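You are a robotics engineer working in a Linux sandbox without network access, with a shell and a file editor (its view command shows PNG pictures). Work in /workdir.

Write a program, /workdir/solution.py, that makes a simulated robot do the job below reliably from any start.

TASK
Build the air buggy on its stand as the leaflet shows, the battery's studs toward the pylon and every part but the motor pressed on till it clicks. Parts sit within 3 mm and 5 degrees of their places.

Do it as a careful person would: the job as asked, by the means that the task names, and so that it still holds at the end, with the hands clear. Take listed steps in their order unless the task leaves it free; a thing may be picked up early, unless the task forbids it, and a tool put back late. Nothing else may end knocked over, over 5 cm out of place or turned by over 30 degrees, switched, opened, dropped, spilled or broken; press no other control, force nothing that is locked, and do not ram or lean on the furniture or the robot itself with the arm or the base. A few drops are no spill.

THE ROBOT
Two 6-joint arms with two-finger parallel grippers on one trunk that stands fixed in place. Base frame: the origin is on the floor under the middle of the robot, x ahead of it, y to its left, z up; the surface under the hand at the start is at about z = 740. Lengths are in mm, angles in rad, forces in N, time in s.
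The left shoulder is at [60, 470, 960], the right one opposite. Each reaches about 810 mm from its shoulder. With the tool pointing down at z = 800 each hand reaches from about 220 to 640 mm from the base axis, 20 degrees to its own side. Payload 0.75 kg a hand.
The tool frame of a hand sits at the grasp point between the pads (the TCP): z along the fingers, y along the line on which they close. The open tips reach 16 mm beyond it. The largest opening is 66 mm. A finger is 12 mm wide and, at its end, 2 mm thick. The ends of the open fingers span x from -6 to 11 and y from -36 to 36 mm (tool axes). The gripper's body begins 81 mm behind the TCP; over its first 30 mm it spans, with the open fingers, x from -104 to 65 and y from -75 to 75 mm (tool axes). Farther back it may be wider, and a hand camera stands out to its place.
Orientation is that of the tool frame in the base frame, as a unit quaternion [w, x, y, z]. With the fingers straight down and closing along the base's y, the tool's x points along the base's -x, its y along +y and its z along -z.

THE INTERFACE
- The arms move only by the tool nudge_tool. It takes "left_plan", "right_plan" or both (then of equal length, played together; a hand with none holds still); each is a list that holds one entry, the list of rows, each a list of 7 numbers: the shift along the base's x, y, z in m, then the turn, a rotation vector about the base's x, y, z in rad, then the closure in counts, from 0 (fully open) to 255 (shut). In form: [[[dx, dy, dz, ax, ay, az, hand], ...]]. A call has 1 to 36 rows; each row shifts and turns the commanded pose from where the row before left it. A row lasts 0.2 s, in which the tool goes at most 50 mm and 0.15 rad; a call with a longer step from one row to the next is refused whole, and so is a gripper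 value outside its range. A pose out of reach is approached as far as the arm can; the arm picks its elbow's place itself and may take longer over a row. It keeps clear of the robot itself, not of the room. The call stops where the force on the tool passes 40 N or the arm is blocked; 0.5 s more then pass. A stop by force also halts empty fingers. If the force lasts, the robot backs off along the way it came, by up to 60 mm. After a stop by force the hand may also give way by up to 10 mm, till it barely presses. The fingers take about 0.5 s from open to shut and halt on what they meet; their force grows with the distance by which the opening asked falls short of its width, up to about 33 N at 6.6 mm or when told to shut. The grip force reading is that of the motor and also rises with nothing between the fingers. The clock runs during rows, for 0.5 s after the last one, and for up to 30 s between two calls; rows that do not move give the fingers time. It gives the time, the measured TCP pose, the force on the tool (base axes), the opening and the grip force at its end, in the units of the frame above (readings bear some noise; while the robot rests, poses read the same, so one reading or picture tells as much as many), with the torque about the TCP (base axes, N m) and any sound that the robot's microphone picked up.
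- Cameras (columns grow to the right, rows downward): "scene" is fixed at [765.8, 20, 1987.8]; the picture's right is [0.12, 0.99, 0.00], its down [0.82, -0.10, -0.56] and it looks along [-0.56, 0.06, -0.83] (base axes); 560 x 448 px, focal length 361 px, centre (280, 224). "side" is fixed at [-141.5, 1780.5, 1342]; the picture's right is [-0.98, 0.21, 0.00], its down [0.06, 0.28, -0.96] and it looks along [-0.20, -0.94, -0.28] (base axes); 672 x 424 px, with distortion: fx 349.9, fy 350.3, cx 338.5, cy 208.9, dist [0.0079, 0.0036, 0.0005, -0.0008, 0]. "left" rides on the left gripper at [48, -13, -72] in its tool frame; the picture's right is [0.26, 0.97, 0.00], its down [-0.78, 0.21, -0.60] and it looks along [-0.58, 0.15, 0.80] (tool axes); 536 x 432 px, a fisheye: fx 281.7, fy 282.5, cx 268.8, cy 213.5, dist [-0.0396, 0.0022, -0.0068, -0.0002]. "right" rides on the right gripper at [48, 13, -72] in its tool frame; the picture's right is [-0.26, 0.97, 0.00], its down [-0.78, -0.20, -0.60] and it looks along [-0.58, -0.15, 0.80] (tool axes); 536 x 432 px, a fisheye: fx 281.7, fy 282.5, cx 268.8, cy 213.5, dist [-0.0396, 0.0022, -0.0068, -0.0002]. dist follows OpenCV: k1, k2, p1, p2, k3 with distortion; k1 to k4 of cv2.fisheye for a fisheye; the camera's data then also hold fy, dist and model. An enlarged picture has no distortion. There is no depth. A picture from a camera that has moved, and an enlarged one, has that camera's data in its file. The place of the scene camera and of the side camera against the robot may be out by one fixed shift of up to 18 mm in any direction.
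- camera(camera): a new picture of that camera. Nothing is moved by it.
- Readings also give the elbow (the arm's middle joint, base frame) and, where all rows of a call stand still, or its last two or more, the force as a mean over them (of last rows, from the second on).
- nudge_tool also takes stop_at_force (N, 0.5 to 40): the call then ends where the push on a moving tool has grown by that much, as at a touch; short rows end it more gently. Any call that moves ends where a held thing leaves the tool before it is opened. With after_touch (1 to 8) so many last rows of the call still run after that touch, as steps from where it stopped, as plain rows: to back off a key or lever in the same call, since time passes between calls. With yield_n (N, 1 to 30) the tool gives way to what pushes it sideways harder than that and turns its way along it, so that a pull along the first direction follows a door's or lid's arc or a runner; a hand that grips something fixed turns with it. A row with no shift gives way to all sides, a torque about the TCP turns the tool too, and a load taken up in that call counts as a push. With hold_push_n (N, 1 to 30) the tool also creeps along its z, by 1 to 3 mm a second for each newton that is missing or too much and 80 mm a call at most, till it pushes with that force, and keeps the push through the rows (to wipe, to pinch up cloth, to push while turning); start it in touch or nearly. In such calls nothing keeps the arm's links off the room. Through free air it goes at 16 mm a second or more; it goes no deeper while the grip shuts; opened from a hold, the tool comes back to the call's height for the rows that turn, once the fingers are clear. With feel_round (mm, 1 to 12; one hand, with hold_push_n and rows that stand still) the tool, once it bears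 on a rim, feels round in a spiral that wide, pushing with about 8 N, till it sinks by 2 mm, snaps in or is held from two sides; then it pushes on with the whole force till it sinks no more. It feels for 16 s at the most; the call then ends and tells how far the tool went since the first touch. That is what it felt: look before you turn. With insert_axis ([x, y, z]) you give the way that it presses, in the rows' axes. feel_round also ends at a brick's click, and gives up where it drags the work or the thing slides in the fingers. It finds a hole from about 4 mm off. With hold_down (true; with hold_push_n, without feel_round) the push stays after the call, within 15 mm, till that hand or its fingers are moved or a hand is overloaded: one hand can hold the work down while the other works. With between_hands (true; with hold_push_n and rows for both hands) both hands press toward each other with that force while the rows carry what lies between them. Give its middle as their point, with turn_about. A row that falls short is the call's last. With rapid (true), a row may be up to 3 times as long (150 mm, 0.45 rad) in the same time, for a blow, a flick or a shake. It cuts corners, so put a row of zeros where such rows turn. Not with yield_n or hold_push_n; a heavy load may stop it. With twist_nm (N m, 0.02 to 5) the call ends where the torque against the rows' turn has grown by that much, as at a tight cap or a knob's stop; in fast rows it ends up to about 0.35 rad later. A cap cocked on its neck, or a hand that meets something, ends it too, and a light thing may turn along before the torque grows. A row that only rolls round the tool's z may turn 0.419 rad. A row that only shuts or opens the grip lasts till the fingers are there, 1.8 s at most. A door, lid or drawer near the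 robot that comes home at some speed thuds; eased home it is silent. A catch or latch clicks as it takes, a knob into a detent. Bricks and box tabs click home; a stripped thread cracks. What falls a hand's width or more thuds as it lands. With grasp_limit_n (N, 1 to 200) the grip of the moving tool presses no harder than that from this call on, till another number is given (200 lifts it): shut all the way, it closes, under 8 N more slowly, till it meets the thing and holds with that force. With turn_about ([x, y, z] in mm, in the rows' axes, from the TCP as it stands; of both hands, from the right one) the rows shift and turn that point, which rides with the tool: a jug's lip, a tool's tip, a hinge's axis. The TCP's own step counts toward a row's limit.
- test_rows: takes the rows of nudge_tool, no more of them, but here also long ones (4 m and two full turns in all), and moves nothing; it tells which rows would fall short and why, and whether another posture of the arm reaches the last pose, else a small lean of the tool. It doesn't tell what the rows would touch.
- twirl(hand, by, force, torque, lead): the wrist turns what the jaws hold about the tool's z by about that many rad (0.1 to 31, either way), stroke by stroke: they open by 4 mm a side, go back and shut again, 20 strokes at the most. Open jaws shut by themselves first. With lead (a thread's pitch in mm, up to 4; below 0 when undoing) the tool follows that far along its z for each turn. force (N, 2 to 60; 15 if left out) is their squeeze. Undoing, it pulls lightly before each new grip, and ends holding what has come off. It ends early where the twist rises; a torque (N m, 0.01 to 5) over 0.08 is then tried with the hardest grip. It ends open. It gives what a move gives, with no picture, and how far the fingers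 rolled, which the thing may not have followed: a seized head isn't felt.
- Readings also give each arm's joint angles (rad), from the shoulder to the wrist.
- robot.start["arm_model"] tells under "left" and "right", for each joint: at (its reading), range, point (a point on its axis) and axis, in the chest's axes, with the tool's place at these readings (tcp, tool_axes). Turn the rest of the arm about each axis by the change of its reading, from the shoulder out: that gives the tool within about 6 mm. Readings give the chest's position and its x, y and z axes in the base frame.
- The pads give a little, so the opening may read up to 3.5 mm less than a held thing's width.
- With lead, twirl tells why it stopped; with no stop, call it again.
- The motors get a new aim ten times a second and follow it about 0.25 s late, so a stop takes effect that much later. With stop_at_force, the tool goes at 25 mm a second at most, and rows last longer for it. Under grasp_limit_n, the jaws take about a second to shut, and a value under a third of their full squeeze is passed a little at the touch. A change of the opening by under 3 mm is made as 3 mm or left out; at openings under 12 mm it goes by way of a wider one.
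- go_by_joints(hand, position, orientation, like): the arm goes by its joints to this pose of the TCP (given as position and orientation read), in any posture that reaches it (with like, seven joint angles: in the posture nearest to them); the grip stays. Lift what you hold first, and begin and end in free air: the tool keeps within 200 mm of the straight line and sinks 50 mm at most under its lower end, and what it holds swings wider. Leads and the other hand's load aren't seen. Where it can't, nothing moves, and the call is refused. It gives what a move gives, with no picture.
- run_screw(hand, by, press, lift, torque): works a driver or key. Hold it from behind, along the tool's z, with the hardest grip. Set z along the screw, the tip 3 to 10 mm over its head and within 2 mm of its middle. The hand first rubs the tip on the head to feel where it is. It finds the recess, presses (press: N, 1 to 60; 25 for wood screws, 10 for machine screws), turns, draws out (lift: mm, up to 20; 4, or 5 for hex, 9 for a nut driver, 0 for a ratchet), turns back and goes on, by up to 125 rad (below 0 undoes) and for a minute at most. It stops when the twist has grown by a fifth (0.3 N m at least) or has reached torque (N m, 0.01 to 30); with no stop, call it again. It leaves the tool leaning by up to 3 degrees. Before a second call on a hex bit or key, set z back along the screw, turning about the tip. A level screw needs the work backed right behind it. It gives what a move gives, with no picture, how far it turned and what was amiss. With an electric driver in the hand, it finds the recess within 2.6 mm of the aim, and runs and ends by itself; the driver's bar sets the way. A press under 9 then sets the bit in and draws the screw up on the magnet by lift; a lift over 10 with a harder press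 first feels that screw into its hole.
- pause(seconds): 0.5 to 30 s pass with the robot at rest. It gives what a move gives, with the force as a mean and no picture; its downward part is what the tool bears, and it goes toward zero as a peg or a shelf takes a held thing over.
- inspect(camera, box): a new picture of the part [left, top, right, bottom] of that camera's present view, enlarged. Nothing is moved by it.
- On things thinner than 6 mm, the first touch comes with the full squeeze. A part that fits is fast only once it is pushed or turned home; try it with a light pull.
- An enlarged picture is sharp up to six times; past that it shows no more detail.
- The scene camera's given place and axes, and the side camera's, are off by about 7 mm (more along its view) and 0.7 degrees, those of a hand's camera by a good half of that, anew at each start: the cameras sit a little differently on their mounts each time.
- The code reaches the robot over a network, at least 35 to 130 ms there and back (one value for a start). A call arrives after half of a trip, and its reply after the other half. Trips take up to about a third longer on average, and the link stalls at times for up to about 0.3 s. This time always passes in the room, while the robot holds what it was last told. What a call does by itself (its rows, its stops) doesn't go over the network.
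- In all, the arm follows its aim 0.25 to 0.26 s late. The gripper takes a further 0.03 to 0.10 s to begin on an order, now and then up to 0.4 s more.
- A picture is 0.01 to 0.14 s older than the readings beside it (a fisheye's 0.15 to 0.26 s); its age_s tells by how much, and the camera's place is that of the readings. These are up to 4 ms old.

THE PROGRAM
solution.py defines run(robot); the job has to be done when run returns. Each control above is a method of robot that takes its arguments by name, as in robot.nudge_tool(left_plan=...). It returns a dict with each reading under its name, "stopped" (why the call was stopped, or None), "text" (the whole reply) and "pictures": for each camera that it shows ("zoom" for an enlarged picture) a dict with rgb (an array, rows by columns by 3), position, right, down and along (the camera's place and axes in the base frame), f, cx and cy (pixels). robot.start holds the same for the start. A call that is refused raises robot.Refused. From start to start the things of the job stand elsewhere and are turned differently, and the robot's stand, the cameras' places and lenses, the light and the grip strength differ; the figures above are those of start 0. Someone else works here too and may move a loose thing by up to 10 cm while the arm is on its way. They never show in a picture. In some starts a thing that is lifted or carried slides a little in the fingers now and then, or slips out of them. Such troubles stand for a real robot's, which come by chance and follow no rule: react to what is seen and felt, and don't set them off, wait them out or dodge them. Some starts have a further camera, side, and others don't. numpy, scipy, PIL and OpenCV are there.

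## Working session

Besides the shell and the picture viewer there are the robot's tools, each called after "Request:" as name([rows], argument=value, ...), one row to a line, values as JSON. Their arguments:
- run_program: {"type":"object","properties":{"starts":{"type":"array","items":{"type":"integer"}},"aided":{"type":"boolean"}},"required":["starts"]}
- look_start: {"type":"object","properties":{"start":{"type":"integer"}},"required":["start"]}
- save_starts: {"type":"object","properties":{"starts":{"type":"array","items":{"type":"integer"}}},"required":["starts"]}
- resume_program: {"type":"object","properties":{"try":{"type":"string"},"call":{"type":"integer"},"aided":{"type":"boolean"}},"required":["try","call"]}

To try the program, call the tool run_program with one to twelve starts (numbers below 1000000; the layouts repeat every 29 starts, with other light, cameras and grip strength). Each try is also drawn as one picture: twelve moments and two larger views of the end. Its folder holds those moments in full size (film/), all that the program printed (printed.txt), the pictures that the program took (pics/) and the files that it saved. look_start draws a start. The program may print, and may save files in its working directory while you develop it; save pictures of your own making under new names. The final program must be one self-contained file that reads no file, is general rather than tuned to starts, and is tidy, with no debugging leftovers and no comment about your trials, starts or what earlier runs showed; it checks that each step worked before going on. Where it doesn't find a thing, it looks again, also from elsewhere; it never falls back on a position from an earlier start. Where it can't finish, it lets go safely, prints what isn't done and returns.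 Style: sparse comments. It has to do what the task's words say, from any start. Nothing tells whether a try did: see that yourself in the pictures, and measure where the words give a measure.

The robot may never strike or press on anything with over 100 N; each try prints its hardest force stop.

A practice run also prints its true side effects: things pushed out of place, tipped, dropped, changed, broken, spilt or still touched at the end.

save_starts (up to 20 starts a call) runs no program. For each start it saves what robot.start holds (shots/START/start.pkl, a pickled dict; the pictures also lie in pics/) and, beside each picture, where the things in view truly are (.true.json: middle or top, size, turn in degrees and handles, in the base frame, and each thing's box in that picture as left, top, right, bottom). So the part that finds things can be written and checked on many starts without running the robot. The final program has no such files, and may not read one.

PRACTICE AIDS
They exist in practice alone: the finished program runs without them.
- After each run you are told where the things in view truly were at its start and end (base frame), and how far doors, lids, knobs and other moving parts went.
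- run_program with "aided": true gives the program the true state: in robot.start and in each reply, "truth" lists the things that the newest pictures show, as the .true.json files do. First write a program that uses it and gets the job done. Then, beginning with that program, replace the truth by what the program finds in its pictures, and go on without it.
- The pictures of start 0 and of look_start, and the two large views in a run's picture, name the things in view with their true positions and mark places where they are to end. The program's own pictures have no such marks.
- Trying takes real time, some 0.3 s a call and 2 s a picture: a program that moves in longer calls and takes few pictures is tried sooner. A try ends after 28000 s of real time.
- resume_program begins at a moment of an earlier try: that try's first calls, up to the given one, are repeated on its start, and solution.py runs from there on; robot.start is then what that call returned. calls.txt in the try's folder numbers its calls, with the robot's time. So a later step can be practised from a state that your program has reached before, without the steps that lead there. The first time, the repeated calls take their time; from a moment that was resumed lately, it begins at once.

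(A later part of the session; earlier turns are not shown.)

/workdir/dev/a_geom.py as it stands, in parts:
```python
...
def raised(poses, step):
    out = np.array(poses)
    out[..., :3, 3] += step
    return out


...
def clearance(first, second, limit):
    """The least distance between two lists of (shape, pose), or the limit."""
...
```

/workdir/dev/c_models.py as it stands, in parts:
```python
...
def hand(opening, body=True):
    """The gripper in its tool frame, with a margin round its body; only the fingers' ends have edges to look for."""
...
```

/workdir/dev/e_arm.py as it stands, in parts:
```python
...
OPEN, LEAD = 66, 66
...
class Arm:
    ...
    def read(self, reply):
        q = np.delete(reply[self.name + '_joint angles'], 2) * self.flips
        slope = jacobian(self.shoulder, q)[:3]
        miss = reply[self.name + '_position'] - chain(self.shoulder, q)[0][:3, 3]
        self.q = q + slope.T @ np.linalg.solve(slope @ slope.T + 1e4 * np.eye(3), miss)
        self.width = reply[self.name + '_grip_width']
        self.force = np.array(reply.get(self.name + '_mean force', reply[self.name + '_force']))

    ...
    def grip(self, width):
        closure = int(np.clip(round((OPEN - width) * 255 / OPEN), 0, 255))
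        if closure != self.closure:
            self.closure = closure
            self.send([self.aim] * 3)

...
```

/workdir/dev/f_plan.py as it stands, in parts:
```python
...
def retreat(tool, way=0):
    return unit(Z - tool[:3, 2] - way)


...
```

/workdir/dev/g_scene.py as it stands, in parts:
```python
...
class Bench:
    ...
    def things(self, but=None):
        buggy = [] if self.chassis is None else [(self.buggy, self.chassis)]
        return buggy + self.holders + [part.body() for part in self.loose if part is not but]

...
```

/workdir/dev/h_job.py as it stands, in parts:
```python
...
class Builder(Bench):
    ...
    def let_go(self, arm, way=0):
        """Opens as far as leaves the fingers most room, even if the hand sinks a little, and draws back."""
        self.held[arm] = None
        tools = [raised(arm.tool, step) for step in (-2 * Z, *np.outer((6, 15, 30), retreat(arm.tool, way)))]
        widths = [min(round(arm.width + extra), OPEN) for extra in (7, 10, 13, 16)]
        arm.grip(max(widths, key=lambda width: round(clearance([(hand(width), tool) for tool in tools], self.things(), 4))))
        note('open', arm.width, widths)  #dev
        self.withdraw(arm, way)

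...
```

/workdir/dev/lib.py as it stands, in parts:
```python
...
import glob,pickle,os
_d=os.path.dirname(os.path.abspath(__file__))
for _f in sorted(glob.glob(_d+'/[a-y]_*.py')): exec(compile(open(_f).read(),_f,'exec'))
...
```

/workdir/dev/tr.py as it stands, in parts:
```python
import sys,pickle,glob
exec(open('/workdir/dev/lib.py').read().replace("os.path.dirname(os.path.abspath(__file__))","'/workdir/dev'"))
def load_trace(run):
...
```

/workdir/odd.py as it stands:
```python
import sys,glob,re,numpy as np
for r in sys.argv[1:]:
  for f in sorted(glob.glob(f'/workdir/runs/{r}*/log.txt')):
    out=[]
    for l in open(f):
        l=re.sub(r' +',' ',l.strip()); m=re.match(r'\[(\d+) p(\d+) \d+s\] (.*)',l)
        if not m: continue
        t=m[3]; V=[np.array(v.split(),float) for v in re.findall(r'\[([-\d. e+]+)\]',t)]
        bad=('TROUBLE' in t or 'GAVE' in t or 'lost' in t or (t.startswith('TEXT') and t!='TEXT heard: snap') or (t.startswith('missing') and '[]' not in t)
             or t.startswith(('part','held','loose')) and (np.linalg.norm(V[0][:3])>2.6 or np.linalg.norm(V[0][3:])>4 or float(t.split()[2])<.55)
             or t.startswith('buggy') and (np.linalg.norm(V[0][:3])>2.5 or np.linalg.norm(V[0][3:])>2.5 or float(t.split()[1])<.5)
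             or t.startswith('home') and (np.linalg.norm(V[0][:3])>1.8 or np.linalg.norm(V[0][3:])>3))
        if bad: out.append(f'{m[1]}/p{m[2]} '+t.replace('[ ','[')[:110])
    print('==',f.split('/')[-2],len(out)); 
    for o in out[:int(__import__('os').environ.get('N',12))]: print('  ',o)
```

```bash
cd /workdir; ./ed <<'E'
sub('h_job.py',
("""        tools = [raised(arm.tool, step) for step in (-2 * Z, *np.outer((6, 15, 30), retreat(arm.tool, way)))]
        widths = [min(round(arm.width + extra), OPEN) for extra in (7, 10, 13, 16)]
        arm.grip(max(widths, key=lambda width: round(clearance([(hand(width), tool) for tool in tools], self.things(), 4))))
""","""        tools = [raised(arm.tool, step) for step in (-2 * Z, *np.outer((8, 22), retreat(arm.tool, way)))]
        widths = [min(round(arm.width + extra), OPEN) for extra in (7, 11, 16)]
        arm.grip(max(widths, key=lambda width: max(0, round(clearance([(hand(width, False), t) for t in tools], self.things(), 4)))))
"""))
E
cd dev; cat offline.py | head -30; python - <<'E'
exec(open('lib.py').read().replace("os.path.dirname(os.path.abspath(__file__))","'/workdir/dev'"))
import time
t=time.time(); hand(31,False); print(time.time()-t)
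t=time.time(); hand(32); print(time.time()-t)
E
```

```text
2051 lines
# offline planning test: python offline.py dx dy
import sys,os,glob,base64,time,pickle
os.chdir('/tmp')
src=''.join(open(f).read() for f in sorted(glob.glob('/workdir/dev/[a-y]_*.py')))+open('/workdir/dev/z_debug.py').read()
exec(compile(src,'sol','exec'))
def note(*a): print('   ',*a)
def load(ck,dx=0,dy=0):
    global _STATE
    _STATE=base64.b64encode(open(sorted(glob.glob(f"""/workdir/runs/{ck.split(":")[0]}*/ck{ck.split(":")[1]}.pkl"""))[0],'rb').read())
    b=restore(None,Builder); d=np.array([dx,dy,0.])
    b.chassis=raised(b.chassis,d); b.stand=raised(b.stand,d); b.holders=[(s,raised(a,d)) for s,a in b.holders]
    for p in b.loose: p.at=raised(p.at,d)
    return b
if __name__=='__main__':
  for dx,dy in eval(sys.argv[1]):
    b=load('014:133',dx,dy); print('layout',dx,dy)
    for kind in LEAFLET:
        t=time.time(); out=[]
        note=lambda *a: out.append(a)
        try: part,arm,tool,width,place,seated=b.plan(kind)
        except Trouble as e: print(kind.name,e); part=next(p for p in b.loose if p.kind is kind); seated=False
        ch=[o for o in out if o[0]=='chain']
        print(' ',kind.name,round(out[-1][2],1) if out and out[-1][0]=='plan' else None,[(m[0],int(m[1]),float(m[2]),m[3].astype(int).tolist()) for m in ch[-1][1]] if ch else None,ch and ch[-1][2],f'{time.time()-t:.1f}s')
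        last=ch[-1][1][-1][3] if ch else b.chassis[:3,3]
        seat=min(b.seats(kind),key=lambda s:size((b.chassis@s)[:3,3]-last))
        b.loose.remove(part); part.at=seat; b.mounted.append(part); b.buggy=joined([(CHASSIS.shape, pose())] + [p.body() for p in b.mounted])
0.012927532196044922
0.015698909759521484
```

Request:
run_program(starts=[91,92,93,94,95,96,97,98,99,112,113,114])

```text
start 91: the program ran to its end; ended at 1805 s after 1014 calls; force stops 0; side effects: none; picture: runs/053_start91/film.png
truly, at the start (base frame, mm): buggy motor middle [450.0, -80.0, 780.0], turned 0.0 degrees; buggy wheel middle [335.0, 327.0, 786.0], turned -90.0 degrees; buggy wheel middle [335.0, 251.0, 786.0], turned -90.0 degrees; buggy wheel middle [397.0, 327.0, 786.0], turned -90.0 degrees; buggy wheel middle [397.0, 251.0, 786.0], turned -90.0 degrees; motor pylon middle [520.0, -90.0, 791.0], turned -90.0 degrees; motor clamp middle [450.0, -165.0, 773.0], turned -90.0 degrees; buggy propeller middle [520.0, -170.0, 785.0], turned -90.0 degrees; purple block battery middle [375.0, -95.0, 774.0], turned -90.0 degrees; buggy cab middle [500.0, 290.0, 788.0], turned -90.0 degrees; roof beacon middle [385.0, -175.0, 783.0], turned -90.0 degrees; buggy switch middle [315.0, -90.0, 780.0], turned -90.0 degrees; buggy bumper middle [320.0, -165.0, 772.0], turned 0.0 degrees; front right axle middle [398.0, 17.0, 787.0], turned to 0.0 degrees (shut 0.0, open 360.0); buggy chassis middle [430.0, 68.0, 795.0], turned -90.0 degrees; air buggy board middle [425.0, 75.0, 768.0], turned -90.0 degrees
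truly, at the end (base frame, mm): buggy motor middle [429.0, 141.0, 852.0], turned 0.0 degrees; buggy wheel middle [466.0, 16.0, 787.0], turned 90.0 degrees; buggy wheel middle [393.0, 17.0, 787.0], turned 90.0 degrees; buggy wheel middle [393.0, 133.0, 787.0], turned -90.0 degrees; buggy wheel middle [466.0, 132.0, 787.0], turned -90.0 degrees; motor pylon middle [430.0, 136.0, 824.0], turned -90.0 degrees; motor clamp middle [430.0, 136.0, 855.0], turned -90.0 degrees; buggy propeller middle [427.0, 159.0, 848.0], turned 180.0 degrees; purple block battery middle [430.0, 74.0, 806.0], turned -91.0 degrees; buggy cab middle [430.0, 74.0, 821.0], turned -90.0 degrees; roof beacon middle [430.0, 85.0, 851.0], turned 74.0 degrees; buggy switch middle [430.0, 20.0, 812.0], turned -89.0 degrees; buggy bumper middle [430.0, -15.0, 804.0], turned 90.0 degrees; buggy chassis middle [430.0, 68.0, 795.0], turned -90.0 degrees
truly, parts that move: front right axle turns from 0 (shut) to 360 (open) degrees: 0 at the start, 0 to 12.3 on the way, 11.7 at the end; rear right axle turns from 0 (shut) to 360 (open) degrees: 0 at the start, -6.9 to 0 on the way, -1.6 at the end; front left axle turns from 0 (shut) to 360 (open) degrees: -0 at the start, -1.9 to 6.3 on the way, -0.3 at the end; rear left axle turns from 0 (shut) to 360 (open) degrees: -0 at the start, -0.3 to 17.8 on the way, 6.7 at the end

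start 92: the program ran to its end; ended at 1622 s after 942 calls; force stops 0; side effects: none; picture: runs/053_start92/film.png
truly, at the start (base frame, mm): buggy motor middle [450.0, -280.0, 780.0], turned 0.0 degrees; buggy wheel middle [335.0, 127.0, 786.0], turned -90.0 degrees; buggy wheel middle [335.0, 51.0, 786.0], turned -90.0 degrees; buggy wheel middle [397.0, 127.0, 786.0], turned -90.0 degrees; buggy wheel middle [397.0, 51.0, 786.0], turned -90.0 degrees; motor pylon middle [520.0, -290.0, 791.0], turned -90.0 degrees; motor clamp middle [450.0, -365.0, 773.0], turned -90.0 degrees; buggy propeller middle [520.0, -370.0, 785.0], turned -90.0 degrees; purple block battery middle [375.0, -295.0, 774.0], turned -90.0 degrees; buggy cab middle [500.0, 90.0, 788.0], turned -90.0 degrees; roof beacon middle [385.0, -375.0, 783.0], turned -90.0 degrees; buggy switch middle [315.0, -290.0, 780.0], turned -90.0 degrees; buggy bumper middle [320.0, -365.0, 772.0], turned 0.0 degrees; rear right axle middle [398.0, -67.0, 787.0], turned to 0.0 degrees (shut 0.0, open 360.0); buggy chassis middle [430.0, -132.0, 795.0], turned -90.0 degrees; air buggy board middle [425.0, -125.0, 768.0], turned -90.0 degrees
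truly, at the end (base frame, mm): buggy motor middle [429.0, -60.0, 852.0], turned 0.0 degrees; buggy wheel middle [393.0, -184.0, 787.0], turned -90.0 degrees; buggy wheel middle [466.0, -184.0, 787.0], turned -90.0 degrees; buggy wheel middle [466.0, -68.0, 787.0], turned 90.0 degrees; buggy wheel middle [393.0, -68.0, 787.0], turned 90.0 degrees; motor pylon middle [430.0, -64.0, 824.0], turned -90.0 degrees; motor clamp middle [430.0, -64.0, 855.0], turned -90.0 degrees; buggy propeller middle [427.0, -42.0, 848.0], turned 180.0 degrees; purple block battery middle [430.0, -126.0, 806.0], turned -89.0 degrees; buggy cab middle [430.0, -126.0, 821.0], turned -90.0 degrees; roof beacon middle [430.0, -115.0, 851.0], turned -61.0 degrees; buggy switch middle [430.0, -180.0, 812.0], turned -89.0 degrees; buggy bumper middle [430.0, -215.0, 804.0], turned -90.0 degrees; front right axle middle [397.0, -184.0, 787.0], turned to 0.4 degrees (shut 0.0, open 360.0); buggy chassis middle [430.0, -133.0, 795.0], turned -90.0 degrees; air buggy board middle [425.0, -126.0, 768.0], turned -90.0 degrees
truly, parts that move: rear right axle turns from 0 (shut) to 360 (open) degrees: 0 at the start, -1.6 to 4.4 on the way, 4.4 at the end; front right axle turns from 0 (shut) to 360 (open) degrees: 0 at the start, -1.1 to 1.7 on the way, 0.4 at the end; rear left axle turns from 0 (shut) to 360 (open) degrees: -0 at the start, -0.1 to 30.8 on the way, 27.6 at the end; front left axle turns from 0 (shut) to 360 (open) degrees: -0 at the start, -6.4 to 2.9 on the way, 2.5 at the end

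start 93: the program ran to its end; ended at 1656 s after 931 calls; force stops 0; side effects: none; picture: runs/053_start93/film.png
truly, at the start (base frame, mm): buggy motor middle [450.0, -230.0, 780.0], turned 0.0 degrees; buggy wheel middle [335.0, 177.0, 786.0], turned -90.0 degrees; buggy wheel middle [335.0, 101.0, 786.0], turned -90.0 degrees; buggy wheel middle [397.0, 177.0, 786.0], turned -90.0 degrees; buggy wheel middle [397.0, 101.0, 786.0], turned -90.0 degrees; motor pylon middle [520.0, -240.0, 791.0], turned -90.0 degrees; motor clamp middle [450.0, -315.0, 773.0], turned -90.0 degrees; buggy propeller middle [520.0, -320.0, 785.0], turned -90.0 degrees; purple block battery middle [375.0, -245.0, 774.0], turned -90.0 degrees; buggy cab middle [500.0, 140.0, 788.0], turned -90.0 degrees; roof beacon middle [385.0, -325.0, 783.0], turned -90.0 degrees; buggy switch middle [315.0, -240.0, 780.0], turned -90.0 degrees; buggy bumper middle [320.0, -315.0, 772.0], turned 0.0 degrees; rear right axle middle [398.0, -17.0, 787.0], turned to 0.0 degrees (shut 0.0, open 360.0); rear left axle middle [462.0, -17.0, 787.0], turned to -0.0 degrees (shut 0.0, open 360.0); buggy chassis middle [430.0, -82.0, 795.0], turned -90.0 degrees
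truly, at the end (base frame, mm): buggy motor middle [429.0, -9.0, 852.0], turned 0.0 degrees; buggy wheel middle [393.0, -134.0, 787.0], turned -90.0 degrees; buggy wheel middle [467.0, -133.0, 787.0], turned -90.0 degrees; buggy wheel middle [393.0, -18.0, 787.0], turned -90.0 degrees; buggy wheel middle [466.0, -17.0, 787.0], turned -90.0 degrees; motor pylon middle [430.0, -13.0, 824.0], turned -90.0 degrees; motor clamp middle [430.0, -13.0, 855.0], turned 90.0 degrees; buggy propeller middle [427.0, 9.0, 848.0], turned 180.0 degrees; purple block battery middle [430.0, -75.0, 806.0], turned -89.0 degrees; buggy cab middle [430.0, -75.0, 821.0], turned -89.0 degrees; roof beacon middle [430.0, -64.0, 851.0], turned -180.0 degrees; buggy switch middle [430.0, -129.0, 812.0], turned -89.0 degrees; buggy bumper middle [430.0, -164.0, 804.0], turned -90.0 degrees; front right axle middle [397.0, -134.0, 787.0], turned to -10.4 degrees (shut 0.0, open 360.0); buggy chassis middle [430.0, -82.0, 795.0], turned -90.0 degrees
truly, parts that move: rear right axle turns from 0 (shut) to 360 (open) degrees: 0 at the start, 0 to 25.5 on the way, 24.9 at the end; rear left axle turns from 0 (shut) to 360 (open) degrees: -0 at the start, -22.1 to -0 on the way, -9.2 at the end; front right axle turns from 0 (shut) to 360 (open) degrees: 0 at the start, -11.5 to 0.2 on the way, -10.4 at the end; front left axle turns from 0 (shut) to 360 (open) degrees: -0 at the start, -0 to 27.2 on the way, 27.2 at the end

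start 94: the program ran to its end; ended at 1760 s after 1003 calls; force stops 0; side effects: none; picture: runs/053_start94/film.png
truly, at the start (base frame, mm): buggy motor middle [450.0, -130.0, 780.0], turned 0.0 degrees; buggy wheel middle [335.0, 277.0, 786.0], turned -90.0 degrees; buggy wheel middle [335.0, 201.0, 786.0], turned -90.0 degrees; buggy wheel middle [397.0, 277.0, 786.0], turned -90.0 degrees; buggy wheel middle [397.0, 201.0, 786.0], turned -90.0 degrees; motor pylon middle [520.0, -140.0, 791.0], turned -90.0 degrees; motor clamp middle [450.0, -215.0, 773.0], turned -90.0 degrees; buggy propeller middle [520.0, -220.0, 785.0], turned -90.0 degrees; purple block battery middle [375.0, -145.0, 774.0], turned -90.0 degrees; buggy cab middle [500.0, 240.0, 788.0], turned -90.0 degrees; roof beacon middle [385.0, -225.0, 783.0], turned -90.0 degrees; buggy switch middle [315.0, -140.0, 780.0], turned -90.0 degrees; buggy bumper middle [320.0, -215.0, 772.0], turned 0.0 degrees; buggy chassis middle [430.0, 18.0, 795.0], turned -90.0 degrees; front right axle middle [398.0, -33.0, 787.0], turned to 0.0 degrees (shut 0.0, open 360.0); air buggy board middle [425.0, 25.0, 768.0], turned -90.0 degrees
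truly, at the end (base frame, mm): buggy motor middle [429.0, 91.0, 852.0], turned 0.0 degrees; buggy wheel middle [466.0, -34.0, 787.0], turned 90.0 degrees; buggy wheel middle [393.0, 82.0, 787.0], turned 90.0 degrees; buggy wheel middle [393.0, -34.0, 787.0], turned -90.0 degrees; buggy wheel middle [466.0, 82.0, 787.0], turned -90.0 degrees; motor pylon middle [430.0, 86.0, 824.0], turned -90.0 degrees; motor clamp middle [430.0, 86.0, 855.0], turned 90.0 degrees; buggy propeller middle [427.0, 108.0, 847.0], turned 180.0 degrees; purple block battery middle [430.0, 24.0, 806.0], turned -90.0 degrees; buggy cab middle [430.0, 24.0, 821.0], turned -90.0 degrees; roof beacon middle [430.0, 35.0, 851.0], turned 102.0 degrees; buggy switch middle [430.0, -30.0, 812.0], turned 90.0 degrees; buggy bumper middle [430.0, -65.0, 804.0], turned -90.0 degrees
truly, parts that move: front right axle turns from 0 (shut) to 360 (open) degrees: 0 at the start, -1.6 to 18 on the way, 18 at the end; front left axle turns from 0 (shut) to 360 (open) degrees: -0 at the start, -16.1 to -0 on the way, -14.2 at the end; rear right axle turns from 0 (shut) to 360 (open) degrees: 0 at the start, -0.7 to 3 on the way, 3 at the end; rear left axle turns from 0 (shut) to 360 (open) degrees: -0 at the start, -0 to 12 on the way, 5.3 at the end

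start 95: the program ran to its end; ended at 2048 s after 1158 calls; force stops 0; side effects: none; picture: runs/053_start95/film.png
truly, at the start (base frame, mm): buggy motor middle [550.0, -280.0, 780.0], turned 0.0 degrees; buggy wheel middle [435.0, 127.0, 786.0], turned -90.0 degrees; buggy wheel middle [435.0, 51.0, 786.0], turned -90.0 degrees; buggy wheel middle [497.0, 127.0, 786.0], turned -90.0 degrees; buggy wheel middle [497.0, 51.0, 786.0], turned -90.0 degrees; motor pylon middle [620.0, -290.0, 791.0], turned -90.0 degrees; motor clamp middle [550.0, -365.0, 773.0], turned -90.0 degrees; buggy propeller middle [620.0, -370.0, 785.0], turned -90.0 degrees; purple block battery middle [475.0, -295.0, 774.0], turned -90.0 degrees; buggy cab middle [600.0, 90.0, 788.0], turned -90.0 degrees; roof beacon middle [485.0, -375.0, 783.0], turned -90.0 degrees; buggy switch middle [415.0, -290.0, 780.0], turned -90.0 degrees; buggy bumper middle [420.0, -365.0, 772.0], turned 0.0 degrees; buggy chassis middle [530.0, -132.0, 795.0], turned -90.0 degrees; air buggy board middle [525.0, -125.0, 768.0], turned -90.0 degrees
truly, at the end (base frame, mm): buggy motor middle [530.0, -58.0, 852.0], turned -1.0 degrees; buggy wheel middle [494.0, -67.0, 787.0], turned -90.0 degrees; buggy wheel middle [494.0, -183.0, 787.0], turned 90.0 degrees; buggy wheel middle [567.0, -67.0, 787.0], turned 90.0 degrees; buggy wheel middle [567.0, -183.0, 787.0], turned -90.0 degrees; motor pylon middle [531.0, -63.0, 824.0], turned -90.0 degrees; motor clamp middle [531.0, -63.0, 855.0], turned 90.0 degrees; buggy propeller middle [535.0, -40.0, 852.0], turned -1.0 degrees; purple block battery middle [531.0, -125.0, 806.0], turned -89.0 degrees; buggy cab middle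 [531.0, -125.0, 821.0], turned -90.0 degrees; roof beacon middle [531.0, -114.0, 851.0], turned 164.0 degrees; buggy switch middle [531.0, -179.0, 812.0], turned -90.0 degrees; buggy bumper middle [531.0, -214.0, 804.0], turned 90.0 degrees
truly, parts that move: rear right axle turns from 0 (shut) to 360 (open) degrees: 0 at the start, -18.3 to 0 on the way, -18.1 at the end; front right axle turns from 0 (shut) to 360 (open) degrees: 0 at the start, -4.9 to 2 on the way, -3.3 at the end; rear left axle turns from 0 (shut) to 360 (open) degrees: -0 at the start, -0 to 30.1 on the way, 30.1 at the end; front left axle turns from 0 (shut) to 360 (open) degrees: -0 at the start, -21 to -0 on the way, -12.9 at the end

start 96: the program ran to its end; ended at 1664 s after 960 calls; force stops 0; side effects: none; picture: runs/053_start96/film.png
truly, at the start (base frame, mm): buggy motor middle [450.0, -130.0, 780.0], turned 0.0 degrees; buggy wheel middle [335.0, 277.0, 786.0], turned -90.0 degrees; buggy wheel middle [335.0, 201.0, 786.0], turned -90.0 degrees; buggy wheel middle [397.0, 277.0, 786.0], turned -90.0 degrees; buggy wheel middle [397.0, 201.0, 786.0], turned -90.0 degrees; motor pylon middle [520.0, -140.0, 791.0], turned -90.0 degrees; motor clamp middle [450.0, -215.0, 773.0], turned -90.0 degrees; buggy propeller middle [520.0, -220.0, 785.0], turned -90.0 degrees; purple block battery middle [375.0, -145.0, 774.0], turned -90.0 degrees; buggy cab middle [500.0, 240.0, 788.0], turned -90.0 degrees; roof beacon middle [385.0, -225.0, 783.0], turned -90.0 degrees; buggy switch middle [315.0, -140.0, 780.0], turned -90.0 degrees; buggy bumper middle [320.0, -215.0, 772.0], turned 0.0 degrees; rear right axle middle [398.0, 83.0, 787.0],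 turned to 0.0 degrees (shut 0.0, open 360.0); front right axle middle [398.0, -33.0, 787.0], turned to 0.0 degrees (shut 0.0, open 360.0); buggy chassis middle [430.0, 19.0, 795.0], turned -90.0 degrees
truly, at the end (base frame, mm): buggy motor middle [430.0, 91.0, 852.0], turned 0.0 degrees; buggy wheel middle [466.0, -34.0, 787.0], turned 90.0 degrees; buggy wheel middle [393.0, 83.0, 787.0], turned 90.0 degrees; buggy wheel middle [393.0, -33.0, 787.0], turned -90.0 degrees; buggy wheel middle [466.0, 82.0, 787.0], turned -90.0 degrees; motor pylon middle [430.0, 86.0, 824.0], turned -91.0 degrees; motor clamp middle [430.0, 86.0, 855.0], turned 90.0 degrees; buggy propeller middle [427.0, 109.0, 848.0], turned 180.0 degrees; purple block battery middle [430.0, 24.0, 806.0], turned -90.0 degrees; buggy cab middle [430.0, 24.0, 821.0], turned -90.0 degrees; roof beacon middle [430.0, 35.0, 851.0], turned 141.0 degrees; buggy switch middle [430.0, -30.0, 812.0], turned 90.0 degrees; buggy bumper middle [429.0, -65.0, 804.0], turned 90.0 degrees; rear right axle middle [397.0, 83.0, 787.0], turned to -6.5 degrees (shut 0.0, open 360.0)
truly, parts that move: rear right axle turns from 0 (shut) to 360 (open) degrees: 0 at the start, -13.6 to 0 on the way, -6.5 at the end; front right axle turns from 0 (shut) to 360 (open) degrees: 0 at the start, -12.4 to 0 on the way, -10.3 at the end; front left axle turns from 0 (shut) to 360 (open) degrees: -0 at the start, -0 to 9.1 on the way, 7.4 at the end; rear left axle turns from 0 (shut) to 360 (open) degrees: -0 at the start, -21.5 to -0 on the way, -17.3 at the end

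start 97: the program ran to its end; ended at 1835 s after 1046 calls; force stops 0; side effects: none; picture: runs/053_start97/film.png
truly, at the start (base frame, mm): buggy motor middle [450.0, -180.0, 780.0], turned 0.0 degrees; buggy wheel middle [335.0, 227.0, 786.0], turned -90.0 degrees; buggy wheel middle [335.0, 151.0, 786.0], turned -90.0 degrees; buggy wheel middle [397.0, 227.0, 786.0], turned -90.0 degrees; buggy wheel middle [397.0, 151.0, 786.0], turned -90.0 degrees; motor pylon middle [520.0, -190.0, 791.0], turned -90.0 degrees; motor clamp middle [450.0, -265.0, 773.0], turned -90.0 degrees; buggy propeller middle [520.0, -270.0, 785.0], turned -90.0 degrees; purple block battery middle [375.0, -195.0, 774.0], turned -90.0 degrees; buggy cab middle [500.0, 190.0, 788.0], turned -90.0 degrees; roof beacon middle [385.0, -275.0, 783.0], turned -90.0 degrees; buggy switch middle [315.0, -190.0, 780.0], turned -90.0 degrees; buggy bumper middle [320.0, -265.0, 772.0], turned 0.0 degrees; rear right axle middle [398.0, 33.0, 787.0], turned to 0.0 degrees (shut 0.0, open 360.0); buggy chassis middle [430.0, -32.0, 795.0], turned -90.0 degrees; air buggy board middle [425.0, -25.0, 768.0], turned -90.0 degrees
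truly, at the end (base frame, mm): buggy motor middle [430.0, 41.0, 852.0], turned 0.0 degrees; buggy wheel middle [466.0, -84.0, 787.0], turned 90.0 degrees; buggy wheel middle [393.0, 33.0, 787.0], turned 90.0 degrees; buggy wheel middle [393.0, -83.0, 787.0], turned -90.0 degrees; buggy wheel middle [467.0, 32.0, 787.0], turned -90.0 degrees; motor pylon middle [430.0, 36.0, 824.0], turned -91.0 degrees; motor clamp middle [430.0, 36.0, 855.0], turned 90.0 degrees; buggy propeller middle [428.0, 59.0, 848.0], turned 180.0 degrees; purple block battery middle [430.0, -26.0, 806.0], turned -89.0 degrees; buggy cab middle [430.0, -26.0, 821.0], turned -90.0 degrees; roof beacon middle [430.0, -15.0, 851.0], turned 88.0 degrees; buggy switch middle [430.0, -80.0, 812.0], turned -90.0 degrees; buggy bumper middle [430.0, -115.0, 804.0], turned 90.0 degrees; front right axle middle [397.0, -83.0, 787.0], turned to -1.9 degrees (shut 0.0, open 360.0)
truly, parts that move: rear right axle turns from 0 (shut) to 360 (open) degrees: 0 at the start, -1.4 to 9.7 on the way, 9.1 at the end; front right axle turns from 0 (shut) to 360 (open) degrees: 0 at the start, -2.9 to 12.5 on the way, -1.9 at the end; front left axle turns from 0 (shut) to 360 (open) degrees: -0 at the start, -0 to 5.2 on the way, 3 at the end; rear left axle turns from 0 (shut) to 360 (open) degrees: -0 at the start, -1.6 to 8.9 on the way, 6.5 at the end

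start 98: the program ran to its end; ended at 1828 s after 1039 calls; force stops 0; side effects: none; picture: runs/053_start98/film.png
truly, at the start (base frame, mm): buggy motor middle [450.0, -180.0, 780.0], turned 0.0 degrees; buggy wheel middle [335.0, 227.0, 786.0], turned -90.0 degrees; buggy wheel middle [335.0, 151.0, 786.0], turned -90.0 degrees; buggy wheel middle [397.0, 227.0, 786.0], turned -90.0 degrees; buggy wheel middle [397.0, 151.0, 786.0], turned -90.0 degrees; motor pylon middle [520.0, -190.0, 791.0], turned -90.0 degrees; motor clamp middle [450.0, -265.0, 773.0], turned -90.0 degrees; buggy propeller middle [520.0, -270.0, 785.0], turned -90.0 degrees; purple block battery middle [375.0, -195.0, 774.0], turned -90.0 degrees; buggy cab middle [500.0, 190.0, 788.0], turned -90.0 degrees; roof beacon middle [385.0, -275.0, 783.0], turned -90.0 degrees; buggy switch middle [315.0, -190.0, 780.0], turned -90.0 degrees; buggy bumper middle [320.0, -265.0, 772.0], turned 0.0 degrees; front right axle middle [398.0, -83.0, 787.0], turned to 0.0 degrees (shut 0.0, open 360.0); buggy chassis middle [430.0, -32.0, 795.0], turned -90.0 degrees; rear right axle middle [398.0, 33.0, 787.0], turned to 0.0 degrees (shut 0.0, open 360.0)
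truly, at the end (base frame, mm): buggy motor middle [429.0, 41.0, 852.0], turned 0.0 degrees; buggy wheel middle [393.0, -84.0, 787.0], turned -90.0 degrees; buggy wheel middle [393.0, 32.0, 787.0], turned 90.0 degrees; buggy wheel middle [466.0, -84.0, 787.0], turned 90.0 degrees; buggy wheel middle [467.0, 32.0, 787.0], turned -90.0 degrees; motor pylon middle [430.0, 36.0, 824.0], turned -90.0 degrees; motor clamp middle [430.0, 36.0, 855.0], turned 90.0 degrees; buggy propeller middle [427.0, 58.0, 848.0], turned 180.0 degrees; purple block battery middle [430.0, -26.0, 806.0], turned -90.0 degrees; buggy cab middle [430.0, -26.0, 821.0], turned -90.0 degrees; roof beacon middle [430.0, -15.0, 851.0], turned 136.0 degrees; buggy switch middle [430.0, -80.0, 812.0], turned -89.0 degrees; buggy bumper middle [429.0, -115.0, 804.0], turned 90.0 degrees
truly, parts that move: front right axle turns from 0 (shut) to 360 (open) degrees: 0 at the start, 0 to 15.5 on the way, 14.5 at the end; rear right axle turns from 0 (shut) to 360 (open) degrees: 0 at the start, -3.1 to 10.8 on the way, 10.1 at the end; front left axle turns from 0 (shut) to 360 (open) degrees: -0 at the start, -3.4 to 5.8 on the way, -2.2 at the end; rear left axle turns from 0 (shut) to 360 (open) degrees: -0 at the start, -18 to -0 on the way, -18 at the end

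start 99: the program ran to its end; ended at 1777 s after 980 calls; force stops 0; side effects: none; picture: runs/053_start99/film.png
truly, at the start (base frame, mm): buggy motor middle [450.0, -130.0, 780.0], turned 0.0 degrees; buggy wheel middle [335.0, 277.0, 786.0], turned -90.0 degrees; buggy wheel middle [335.0, 201.0, 786.0], turned -90.0 degrees; buggy wheel middle [397.0, 277.0, 786.0], turned -90.0 degrees; buggy wheel middle [397.0, 201.0, 786.0], turned -90.0 degrees; motor pylon middle [520.0, -140.0, 791.0], turned -90.0 degrees; motor clamp middle [450.0, -215.0, 773.0], turned -90.0 degrees; buggy propeller middle [520.0, -220.0, 785.0], turned -90.0 degrees; purple block battery middle [375.0, -145.0, 774.0], turned -90.0 degrees; buggy cab middle [500.0, 240.0, 788.0], turned -90.0 degrees; roof beacon middle [385.0, -225.0, 783.0], turned -90.0 degrees; buggy switch middle [315.0, -140.0, 780.0], turned -90.0 degrees; buggy bumper middle [320.0, -215.0, 772.0], turned 0.0 degrees; front right axle middle [398.0, -33.0, 787.0], turned to 0.0 degrees (shut 0.0, open 360.0); rear right axle middle [398.0, 83.0, 787.0], turned to 0.0 degrees (shut 0.0, open 360.0); buggy chassis middle [430.0, 19.0, 795.0], turned -90.0 degrees
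truly, at the end (base frame, mm): buggy motor middle [429.0, 91.0, 852.0], turned 0.0 degrees; buggy wheel middle [466.0, -33.0, 787.0], turned 90.0 degrees; buggy wheel middle [393.0, 83.0, 787.0], turned 90.0 degrees; buggy wheel middle [393.0, -33.0, 787.0], turned -90.0 degrees; buggy wheel middle [466.0, 83.0, 787.0], turned -90.0 degrees; motor pylon middle [430.0, 87.0, 824.0], turned -91.0 degrees; motor clamp middle [430.0, 87.0, 855.0], turned 90.0 degrees; buggy propeller middle [427.0, 109.0, 848.0], turned 180.0 degrees; purple block battery middle [430.0, 25.0, 806.0], turned -90.0 degrees; buggy cab middle [430.0, 25.0, 821.0], turned -90.0 degrees; roof beacon middle [430.0, 36.0, 851.0], turned 88.0 degrees; buggy switch middle [430.0, -29.0, 812.0], turned 90.0 degrees; buggy bumper middle [430.0, -64.0, 804.0], turned 90.0 degrees
truly, parts that move: front right axle turns from 0 (shut) to 360 (open) degrees: 0 at the start, 0 to 34.7 on the way, 34.7 at the end; rear right axle turns from 0 (shut) to 360 (open) degrees: 0 at the start, -19.7 to 1.7 on the way, -6.3 at the end; front left axle turns from 0 (shut) to 360 (open) degrees: -0 at the start, -0 to 7.7 on the way, 7.1 at the end; rear left axle turns from 0 (shut) to 360 (open) degrees: -0 at the start, -4.1 to 8.7 on the way, 6.7 at the end

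start 112: the program ran to its end; ended at 1764 s after 986 calls; force stops 0; side effects: none; picture: runs/053_start112/film.png
truly, at the start (base frame, mm): buggy motor middle [500.0, -130.0, 780.0], turned 0.0 degrees; buggy wheel middle [385.0, 277.0, 786.0], turned -90.0 degrees; buggy wheel middle [385.0, 201.0, 786.0], turned -90.0 degrees; buggy wheel middle [447.0, 277.0, 786.0], turned -90.0 degrees; buggy wheel middle [447.0, 201.0, 786.0], turned -90.0 degrees; motor pylon middle [570.0, -140.0, 791.0], turned -90.0 degrees; motor clamp middle [500.0, -215.0, 773.0], turned -90.0 degrees; buggy propeller middle [570.0, -220.0, 785.0], turned -90.0 degrees; purple block battery middle [425.0, -145.0, 774.0], turned -90.0 degrees; buggy cab middle [550.0, 240.0, 788.0], turned -90.0 degrees; roof beacon middle [435.0, -225.0, 783.0], turned -90.0 degrees; buggy switch middle [365.0, -140.0, 780.0], turned -90.0 degrees; buggy bumper middle [370.0, -215.0, 772.0], turned 0.0 degrees; buggy chassis middle [480.0, 18.0, 795.0], turned -90.0 degrees; air buggy board middle [475.0, 25.0, 768.0], turned -90.0 degrees
truly, at the end (base frame, mm): buggy motor middle [479.0, 91.0, 852.0], turned 0.0 degrees; buggy wheel middle [516.0, -33.0, 787.0], turned 90.0 degrees; buggy wheel middle [443.0, 82.0, 787.0], turned 90.0 degrees; buggy wheel middle [443.0, -34.0, 787.0], turned -90.0 degrees; buggy wheel middle [516.0, 83.0, 787.0], turned -90.0 degrees; motor pylon middle [479.0, 86.0, 824.0], turned -90.0 degrees; motor clamp middle [479.0, 86.0, 855.0], turned -90.0 degrees; buggy propeller middle [477.0, 109.0, 847.0], turned 180.0 degrees; purple block battery middle [480.0, 24.0, 806.0], turned -91.0 degrees; buggy cab middle [480.0,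 24.0, 821.0], turned -90.0 degrees; roof beacon middle [480.0, 35.0, 851.0], turned 103.0 degrees; buggy switch middle [480.0, -30.0, 812.0], turned 90.0 degrees; buggy bumper middle [480.0, -65.0, 804.0], turned 90.0 degrees
truly, parts that move: front right axle turns from 0 (shut) to 360 (open) degrees: 0 at the start, -16.9 to 0 on the way, -10.9 at the end; front left axle turns from 0 (shut) to 360 (open) degrees: -0 at the start, -6.4 to 2.4 on the way, 2.1 at the end; rear right axle turns from 0 (shut) to 360 (open) degrees: 0 at the start, 0 to 13.7 on the way, 13 at the end; rear left axle turns from 0 (shut) to 360 (open) degrees: -0 at the start, -0 to 17 on the way, 15.1 at the end

start 113: the program ran to its end; ended at 1656 s after 951 calls; force stops 0; side effects: none; picture: runs/053_start113/film.png
truly, at the start (base frame, mm): buggy motor middle [450.0, -230.0, 780.0], turned 0.0 degrees; buggy wheel middle [335.0, 177.0, 786.0], turned -90.0 degrees; buggy wheel middle [335.0, 101.0, 786.0], turned -90.0 degrees; buggy wheel middle [397.0, 177.0, 786.0], turned -90.0 degrees; buggy wheel middle [397.0, 101.0, 786.0], turned -90.0 degrees; motor pylon middle [520.0, -240.0, 791.0], turned -90.0 degrees; motor clamp middle [450.0, -315.0, 773.0], turned -90.0 degrees; buggy propeller middle [520.0, -320.0, 785.0], turned -90.0 degrees; purple block battery middle [375.0, -245.0, 774.0], turned -90.0 degrees; buggy cab middle [500.0, 140.0, 788.0], turned -90.0 degrees; roof beacon middle [385.0, -325.0, 783.0], turned -90.0 degrees; buggy switch middle [315.0, -240.0, 780.0], turned -90.0 degrees; buggy bumper middle [320.0, -315.0, 772.0], turned 0.0 degrees; rear right axle middle [398.0, -17.0, 787.0], turned to 0.0 degrees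 (shut 0.0, open 360.0); buggy chassis middle [430.0, -82.0, 795.0], turned -90.0 degrees; front right axle middle [398.0, -133.0, 787.0], turned to 0.0 degrees (shut 0.0, open 360.0)
truly, at the end (base frame, mm): buggy motor middle [430.0, -9.0, 852.0], turned 0.0 degrees; buggy wheel middle [393.0, -134.0, 787.0], turned -90.0 degrees; buggy wheel middle [466.0, -134.0, 787.0], turned -90.0 degrees; buggy wheel middle [393.0, -18.0, 787.0], turned -90.0 degrees; buggy wheel middle [467.0, -18.0, 787.0], turned -90.0 degrees; motor pylon middle [430.0, -14.0, 824.0], turned -90.0 degrees; motor clamp middle [430.0, -14.0, 855.0], turned 90.0 degrees; buggy propeller middle [427.0, 8.0, 848.0], turned 180.0 degrees; purple block battery middle [430.0, -76.0, 806.0], turned -90.0 degrees; buggy cab middle [430.0, -76.0, 821.0], turned -90.0 degrees; roof beacon middle [430.0, -65.0, 851.0], turned -167.0 degrees; buggy switch middle [430.0, -130.0, 812.0], turned -90.0 degrees; buggy bumper middle [430.0, -165.0, 804.0], turned -90.0 degrees; front right axle middle [397.0, -134.0, 787.0], turned to -10.8 degrees (shut 0.0, open 360.0); buggy chassis middle [430.0, -82.0, 795.0], turned -90.0 degrees
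truly, parts that move: rear right axle turns from 0 (shut) to 360 (open) degrees: 0 at the start, -12.2 to 0 on the way, -11.2 at the end; front right axle turns from 0 (shut) to 360 (open) degrees: 0 at the start, -11.4 to 0 on the way, -10.8 at the end; front left axle turns from 0 (shut) to 360 (open) degrees: -0 at the start, -0 to 10 on the way, 3.6 at the end; rear left axle turns from 0 (shut) to 360 (open) degrees: -0 at the start, -13.4 to 2.3 on the way, -8 at the end

start 114: the program ran to its end; ended at 1802 s after 1016 calls; force stops 0; side effects: none; picture: runs/053_start114/film.png
truly, at the start (base frame, mm): buggy motor middle [450.0, -180.0, 780.0], turned 0.0 degrees; buggy wheel middle [335.0, 227.0, 786.0], turned -90.0 degrees; buggy wheel middle [335.0, 151.0, 786.0], turned -90.0 degrees; buggy wheel middle [397.0, 227.0, 786.0], turned -90.0 degrees; buggy wheel middle [397.0, 151.0, 786.0], turned -90.0 degrees; motor pylon middle [520.0, -190.0, 791.0], turned -90.0 degrees; motor clamp middle [450.0, -265.0, 773.0], turned -90.0 degrees; buggy propeller middle [520.0, -270.0, 785.0], turned -90.0 degrees; purple block battery middle [375.0, -195.0, 774.0], turned -90.0 degrees; buggy cab middle [500.0, 190.0, 788.0], turned -90.0 degrees; roof beacon middle [385.0, -275.0, 783.0], turned -90.0 degrees; buggy switch middle [315.0, -190.0, 780.0], turned -90.0 degrees; buggy bumper middle [320.0, -265.0, 772.0], turned 0.0 degrees; rear right axle middle [398.0, 33.0, 787.0], turned to 0.0 degrees (shut 0.0, open 360.0); rear left axle middle [462.0, 33.0, 787.0], turned to -0.0 degrees (shut 0.0, open 360.0); buggy chassis middle [430.0, -32.0, 795.0], turned -90.0 degrees
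truly, at the end (base frame, mm): buggy motor middle [429.0, 41.0, 852.0], turned 0.0 degrees; buggy wheel middle [393.0, -84.0, 787.0], turned -90.0 degrees; buggy wheel middle [393.0, 32.0, 787.0], turned 90.0 degrees; buggy wheel middle [466.0, -84.0, 787.0], turned 90.0 degrees; buggy wheel middle [466.0, 32.0, 787.0], turned -90.0 degrees; motor pylon middle [430.0, 36.0, 824.0], turned -90.0 degrees; motor clamp middle [430.0, 36.0, 855.0], turned 90.0 degrees; buggy propeller middle [427.0, 58.0, 847.0], turned 180.0 degrees; purple block battery middle [430.0, -26.0, 806.0], turned -89.0 degrees; buggy cab middle [430.0, -26.0, 821.0], turned -90.0 degrees; roof beacon middle [430.0, -15.0, 851.0], turned 92.0 degrees; buggy switch middle [430.0, -80.0, 812.0], turned -90.0 degrees; buggy bumper middle [430.0, -115.0, 804.0], turned -90.0 degrees; front right axle middle [397.0, -84.0, 787.0], turned to 7.3 degrees (shut 0.0, open 360.0)
truly, parts that move: rear right axle turns from 0 (shut) to 360 (open) degrees: 0 at the start, 0 to 22.4 on the way, 22.4 at the end; rear left axle turns from 0 (shut) to 360 (open) degrees: -0 at the start, -11 to -0 on the way, -7 at the end; front right axle turns from 0 (shut) to 360 (open) degrees: 0 at the start, 0 to 7.3 on the way, 7.3 at the end; front left axle turns from 0 (shut) to 360 (open) degrees: -0 at the start, -0 to 18.2 on the way, 17.6 at the end
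```

```bash
cd /workdir; cp solution.py dev/good_053.txt; N=20 python odd.py 053 | cut -c1-190 | head -60; for d in runs/053*; do echo $d snaps $(grep -c snap $d/log.txt) $(grep -c "DONE" $d/log.txt) $(grep eased $d/log.txt | cut -d']' -f2 | cut -c1-30); done
```

```text
== 053_start112 1
   405/p176 part wheel 0.86 [-4.27 -0.38 0.05 -0.25 0.03 -0.09]
== 053_start113 2
   482/p211 part battery 0.72 [0.04 1.81 -2. 2.39 0.1 0.09]
   483/p211 TROUBLE the battery did not go home
== 053_start114 3
   318/p160 part wheel 0.72 [0.82 -0.93 -8.08 -0.15 1.67 -0. ]
   884/p288 part propeller 0.71 [-0.04 -0.19 -0.14 0.27 -0.31 -12.45]
   921/p296 part propeller 0.71 [-0.01 -0.26 -0.75 0.59 20.6 -0.14]
== 053_start91 3
   235/p152 TROUBLE the wheel did not go home
   762/p266 part pylon 0.54 [-0.03 -0.11 -0.06 -0.14 0.04 0.02]
   900/p294 part propeller 0.78 [0.01 0.46 0.2 3.32 -2.52 -10.3 ]
== 053_start92 1
   603/p229 part bumper 0.74 [1.75 -0.12 2.46 -2.12 -1.42 -0.17]
== 053_start93 0
== 053_start94 1
   814/p268 part clamp 0.82 [1.26 2.81 0.37 0.08 0.08 0.14]
== 053_start95 2
   599/p220 part cab 0.06 [3.4 -0.76 0.2 0.66 1.45 -1.58]
   599/p220 TROUBLE the cab is not where it was
== 053_start96 2
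   741/p255 part motor 0.61 [-0.97 -0.13 -0.74 -12.11 -1.62 1.1 ]
   932/p289 part beacon 0.60 [1.74 1.15 -1.62 0.24 0.41 -0.28]
== 053_start97 5
   307/p164 TEXT stopped in row 6 (left hand): the held thing left the tool; the commanded pose is now the measured one
   307/p164 TROUBLE the left arm was stopped: stopped in row 6 (left hand): the held thing left the tool; the commanded po
   468/p188 part wheel 0.84 [-0.2 0.13 -2.6 -0.04 -3.07 -0.05]
   765/p269 part pylon 0.71 [0.16 -0.53 -3.18 -0.43 -0.18 0.07]
   920/p301 part propeller 0.80 [0.14 -0.32 0.08 -0.58 -0.67 -13.22]
== 053_start98 15
   232/p137 TEXT head pan, tilt: [-0.101, 0.96] | heard: snap
   297/p147 TEXT head pan, tilt: [-0.101, 0.96] | heard: snap
   384/p161 TEXT head pan, tilt: [-0.101, 0.96] | heard: snap
   429/p168 part wheel 0.83 [3.34 1.64 1.29 0.12 0.39 -0.35]
   476/p175 TEXT head pan, tilt: [-0.101, 0.96] | heard: snap
   538/p213 TEXT head pan, tilt: [-0.101, 0.96] | heard: snap
   553/p217 part cab 0.02 [-2.95 1.6 -0.42 -0.77 -0.71 1.1 ]
   553/p217 TROUBLE the cab is not where it was
   625/p254 TEXT head pan, tilt: [-0.101, 0.96] | heard: snap
   671/p264 TEXT head pan, tilt: [-0.101, 0.96] | heard: snap
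   727/p274 TEXT head pan, tilt: [-0.101, 0.96] | heard: snap
   787/p284 TEXT head pan, tilt: [-0.101, 0.96] | heard: snap
   880/p307 TEXT head pan, tilt: [-0.101, 0.96] | heard: snap
   978/p321 TEXT head pan, tilt: [-0.101, 0.96] | heard: snap
   1029/p332 TEXT head pan, tilt: [-0.101, 0.96] | heard: snap
== 053_start99 3
   404/p164 part wheel 0.82 [-2.58 -0.4 0.73 -0.03 0.22 0.19]
   758/p253 part motor 0.63 [-1.5 -0.46 0.26 0.03 4.12 -0.48]
   852/p273 part propeller 0.77 [0.21 0.46 0.28 3.37 -3.56 -0.5 ]
runs/053_start112 snaps 12 1 eased 1.46 [0.32 0.13 0.
runs/053_start113 snaps 12 1 eased 1.23 [-0.16 1.07 -0.
runs/053_start114 snaps 12 1 eased 0.61 [-0.37 0.27 -0.
runs/053_start91 snaps 12 1 eased 1.31 [ 0.14 -0.09 0.
runs/053_start92 snaps 12 1 eased 1.19 [-0.71 0.34 -0.
runs/053_start93 snaps 12 1 eased 0.28 [-0.97 -0.1 0.
runs/053_start94 snaps 12 1 eased 0.08 [ 0.25 -0.24 0.
runs/053_start95 snaps 12 1 eased 0.64 [-0.15 0.18 -0.
runs/053_start96 snaps 12 1 eased 0.80 [-0.09 0.03 -0.
runs/053_start97 snaps 12 1 eased 0.41 [-0.87 -0.03 -0.
runs/053_start98 snaps 12 1 eased 1.17 [-0.52 0.16 0.
runs/053_start99 snaps 12 1 eased 0.64 [ 0.44 -0. -0.
```

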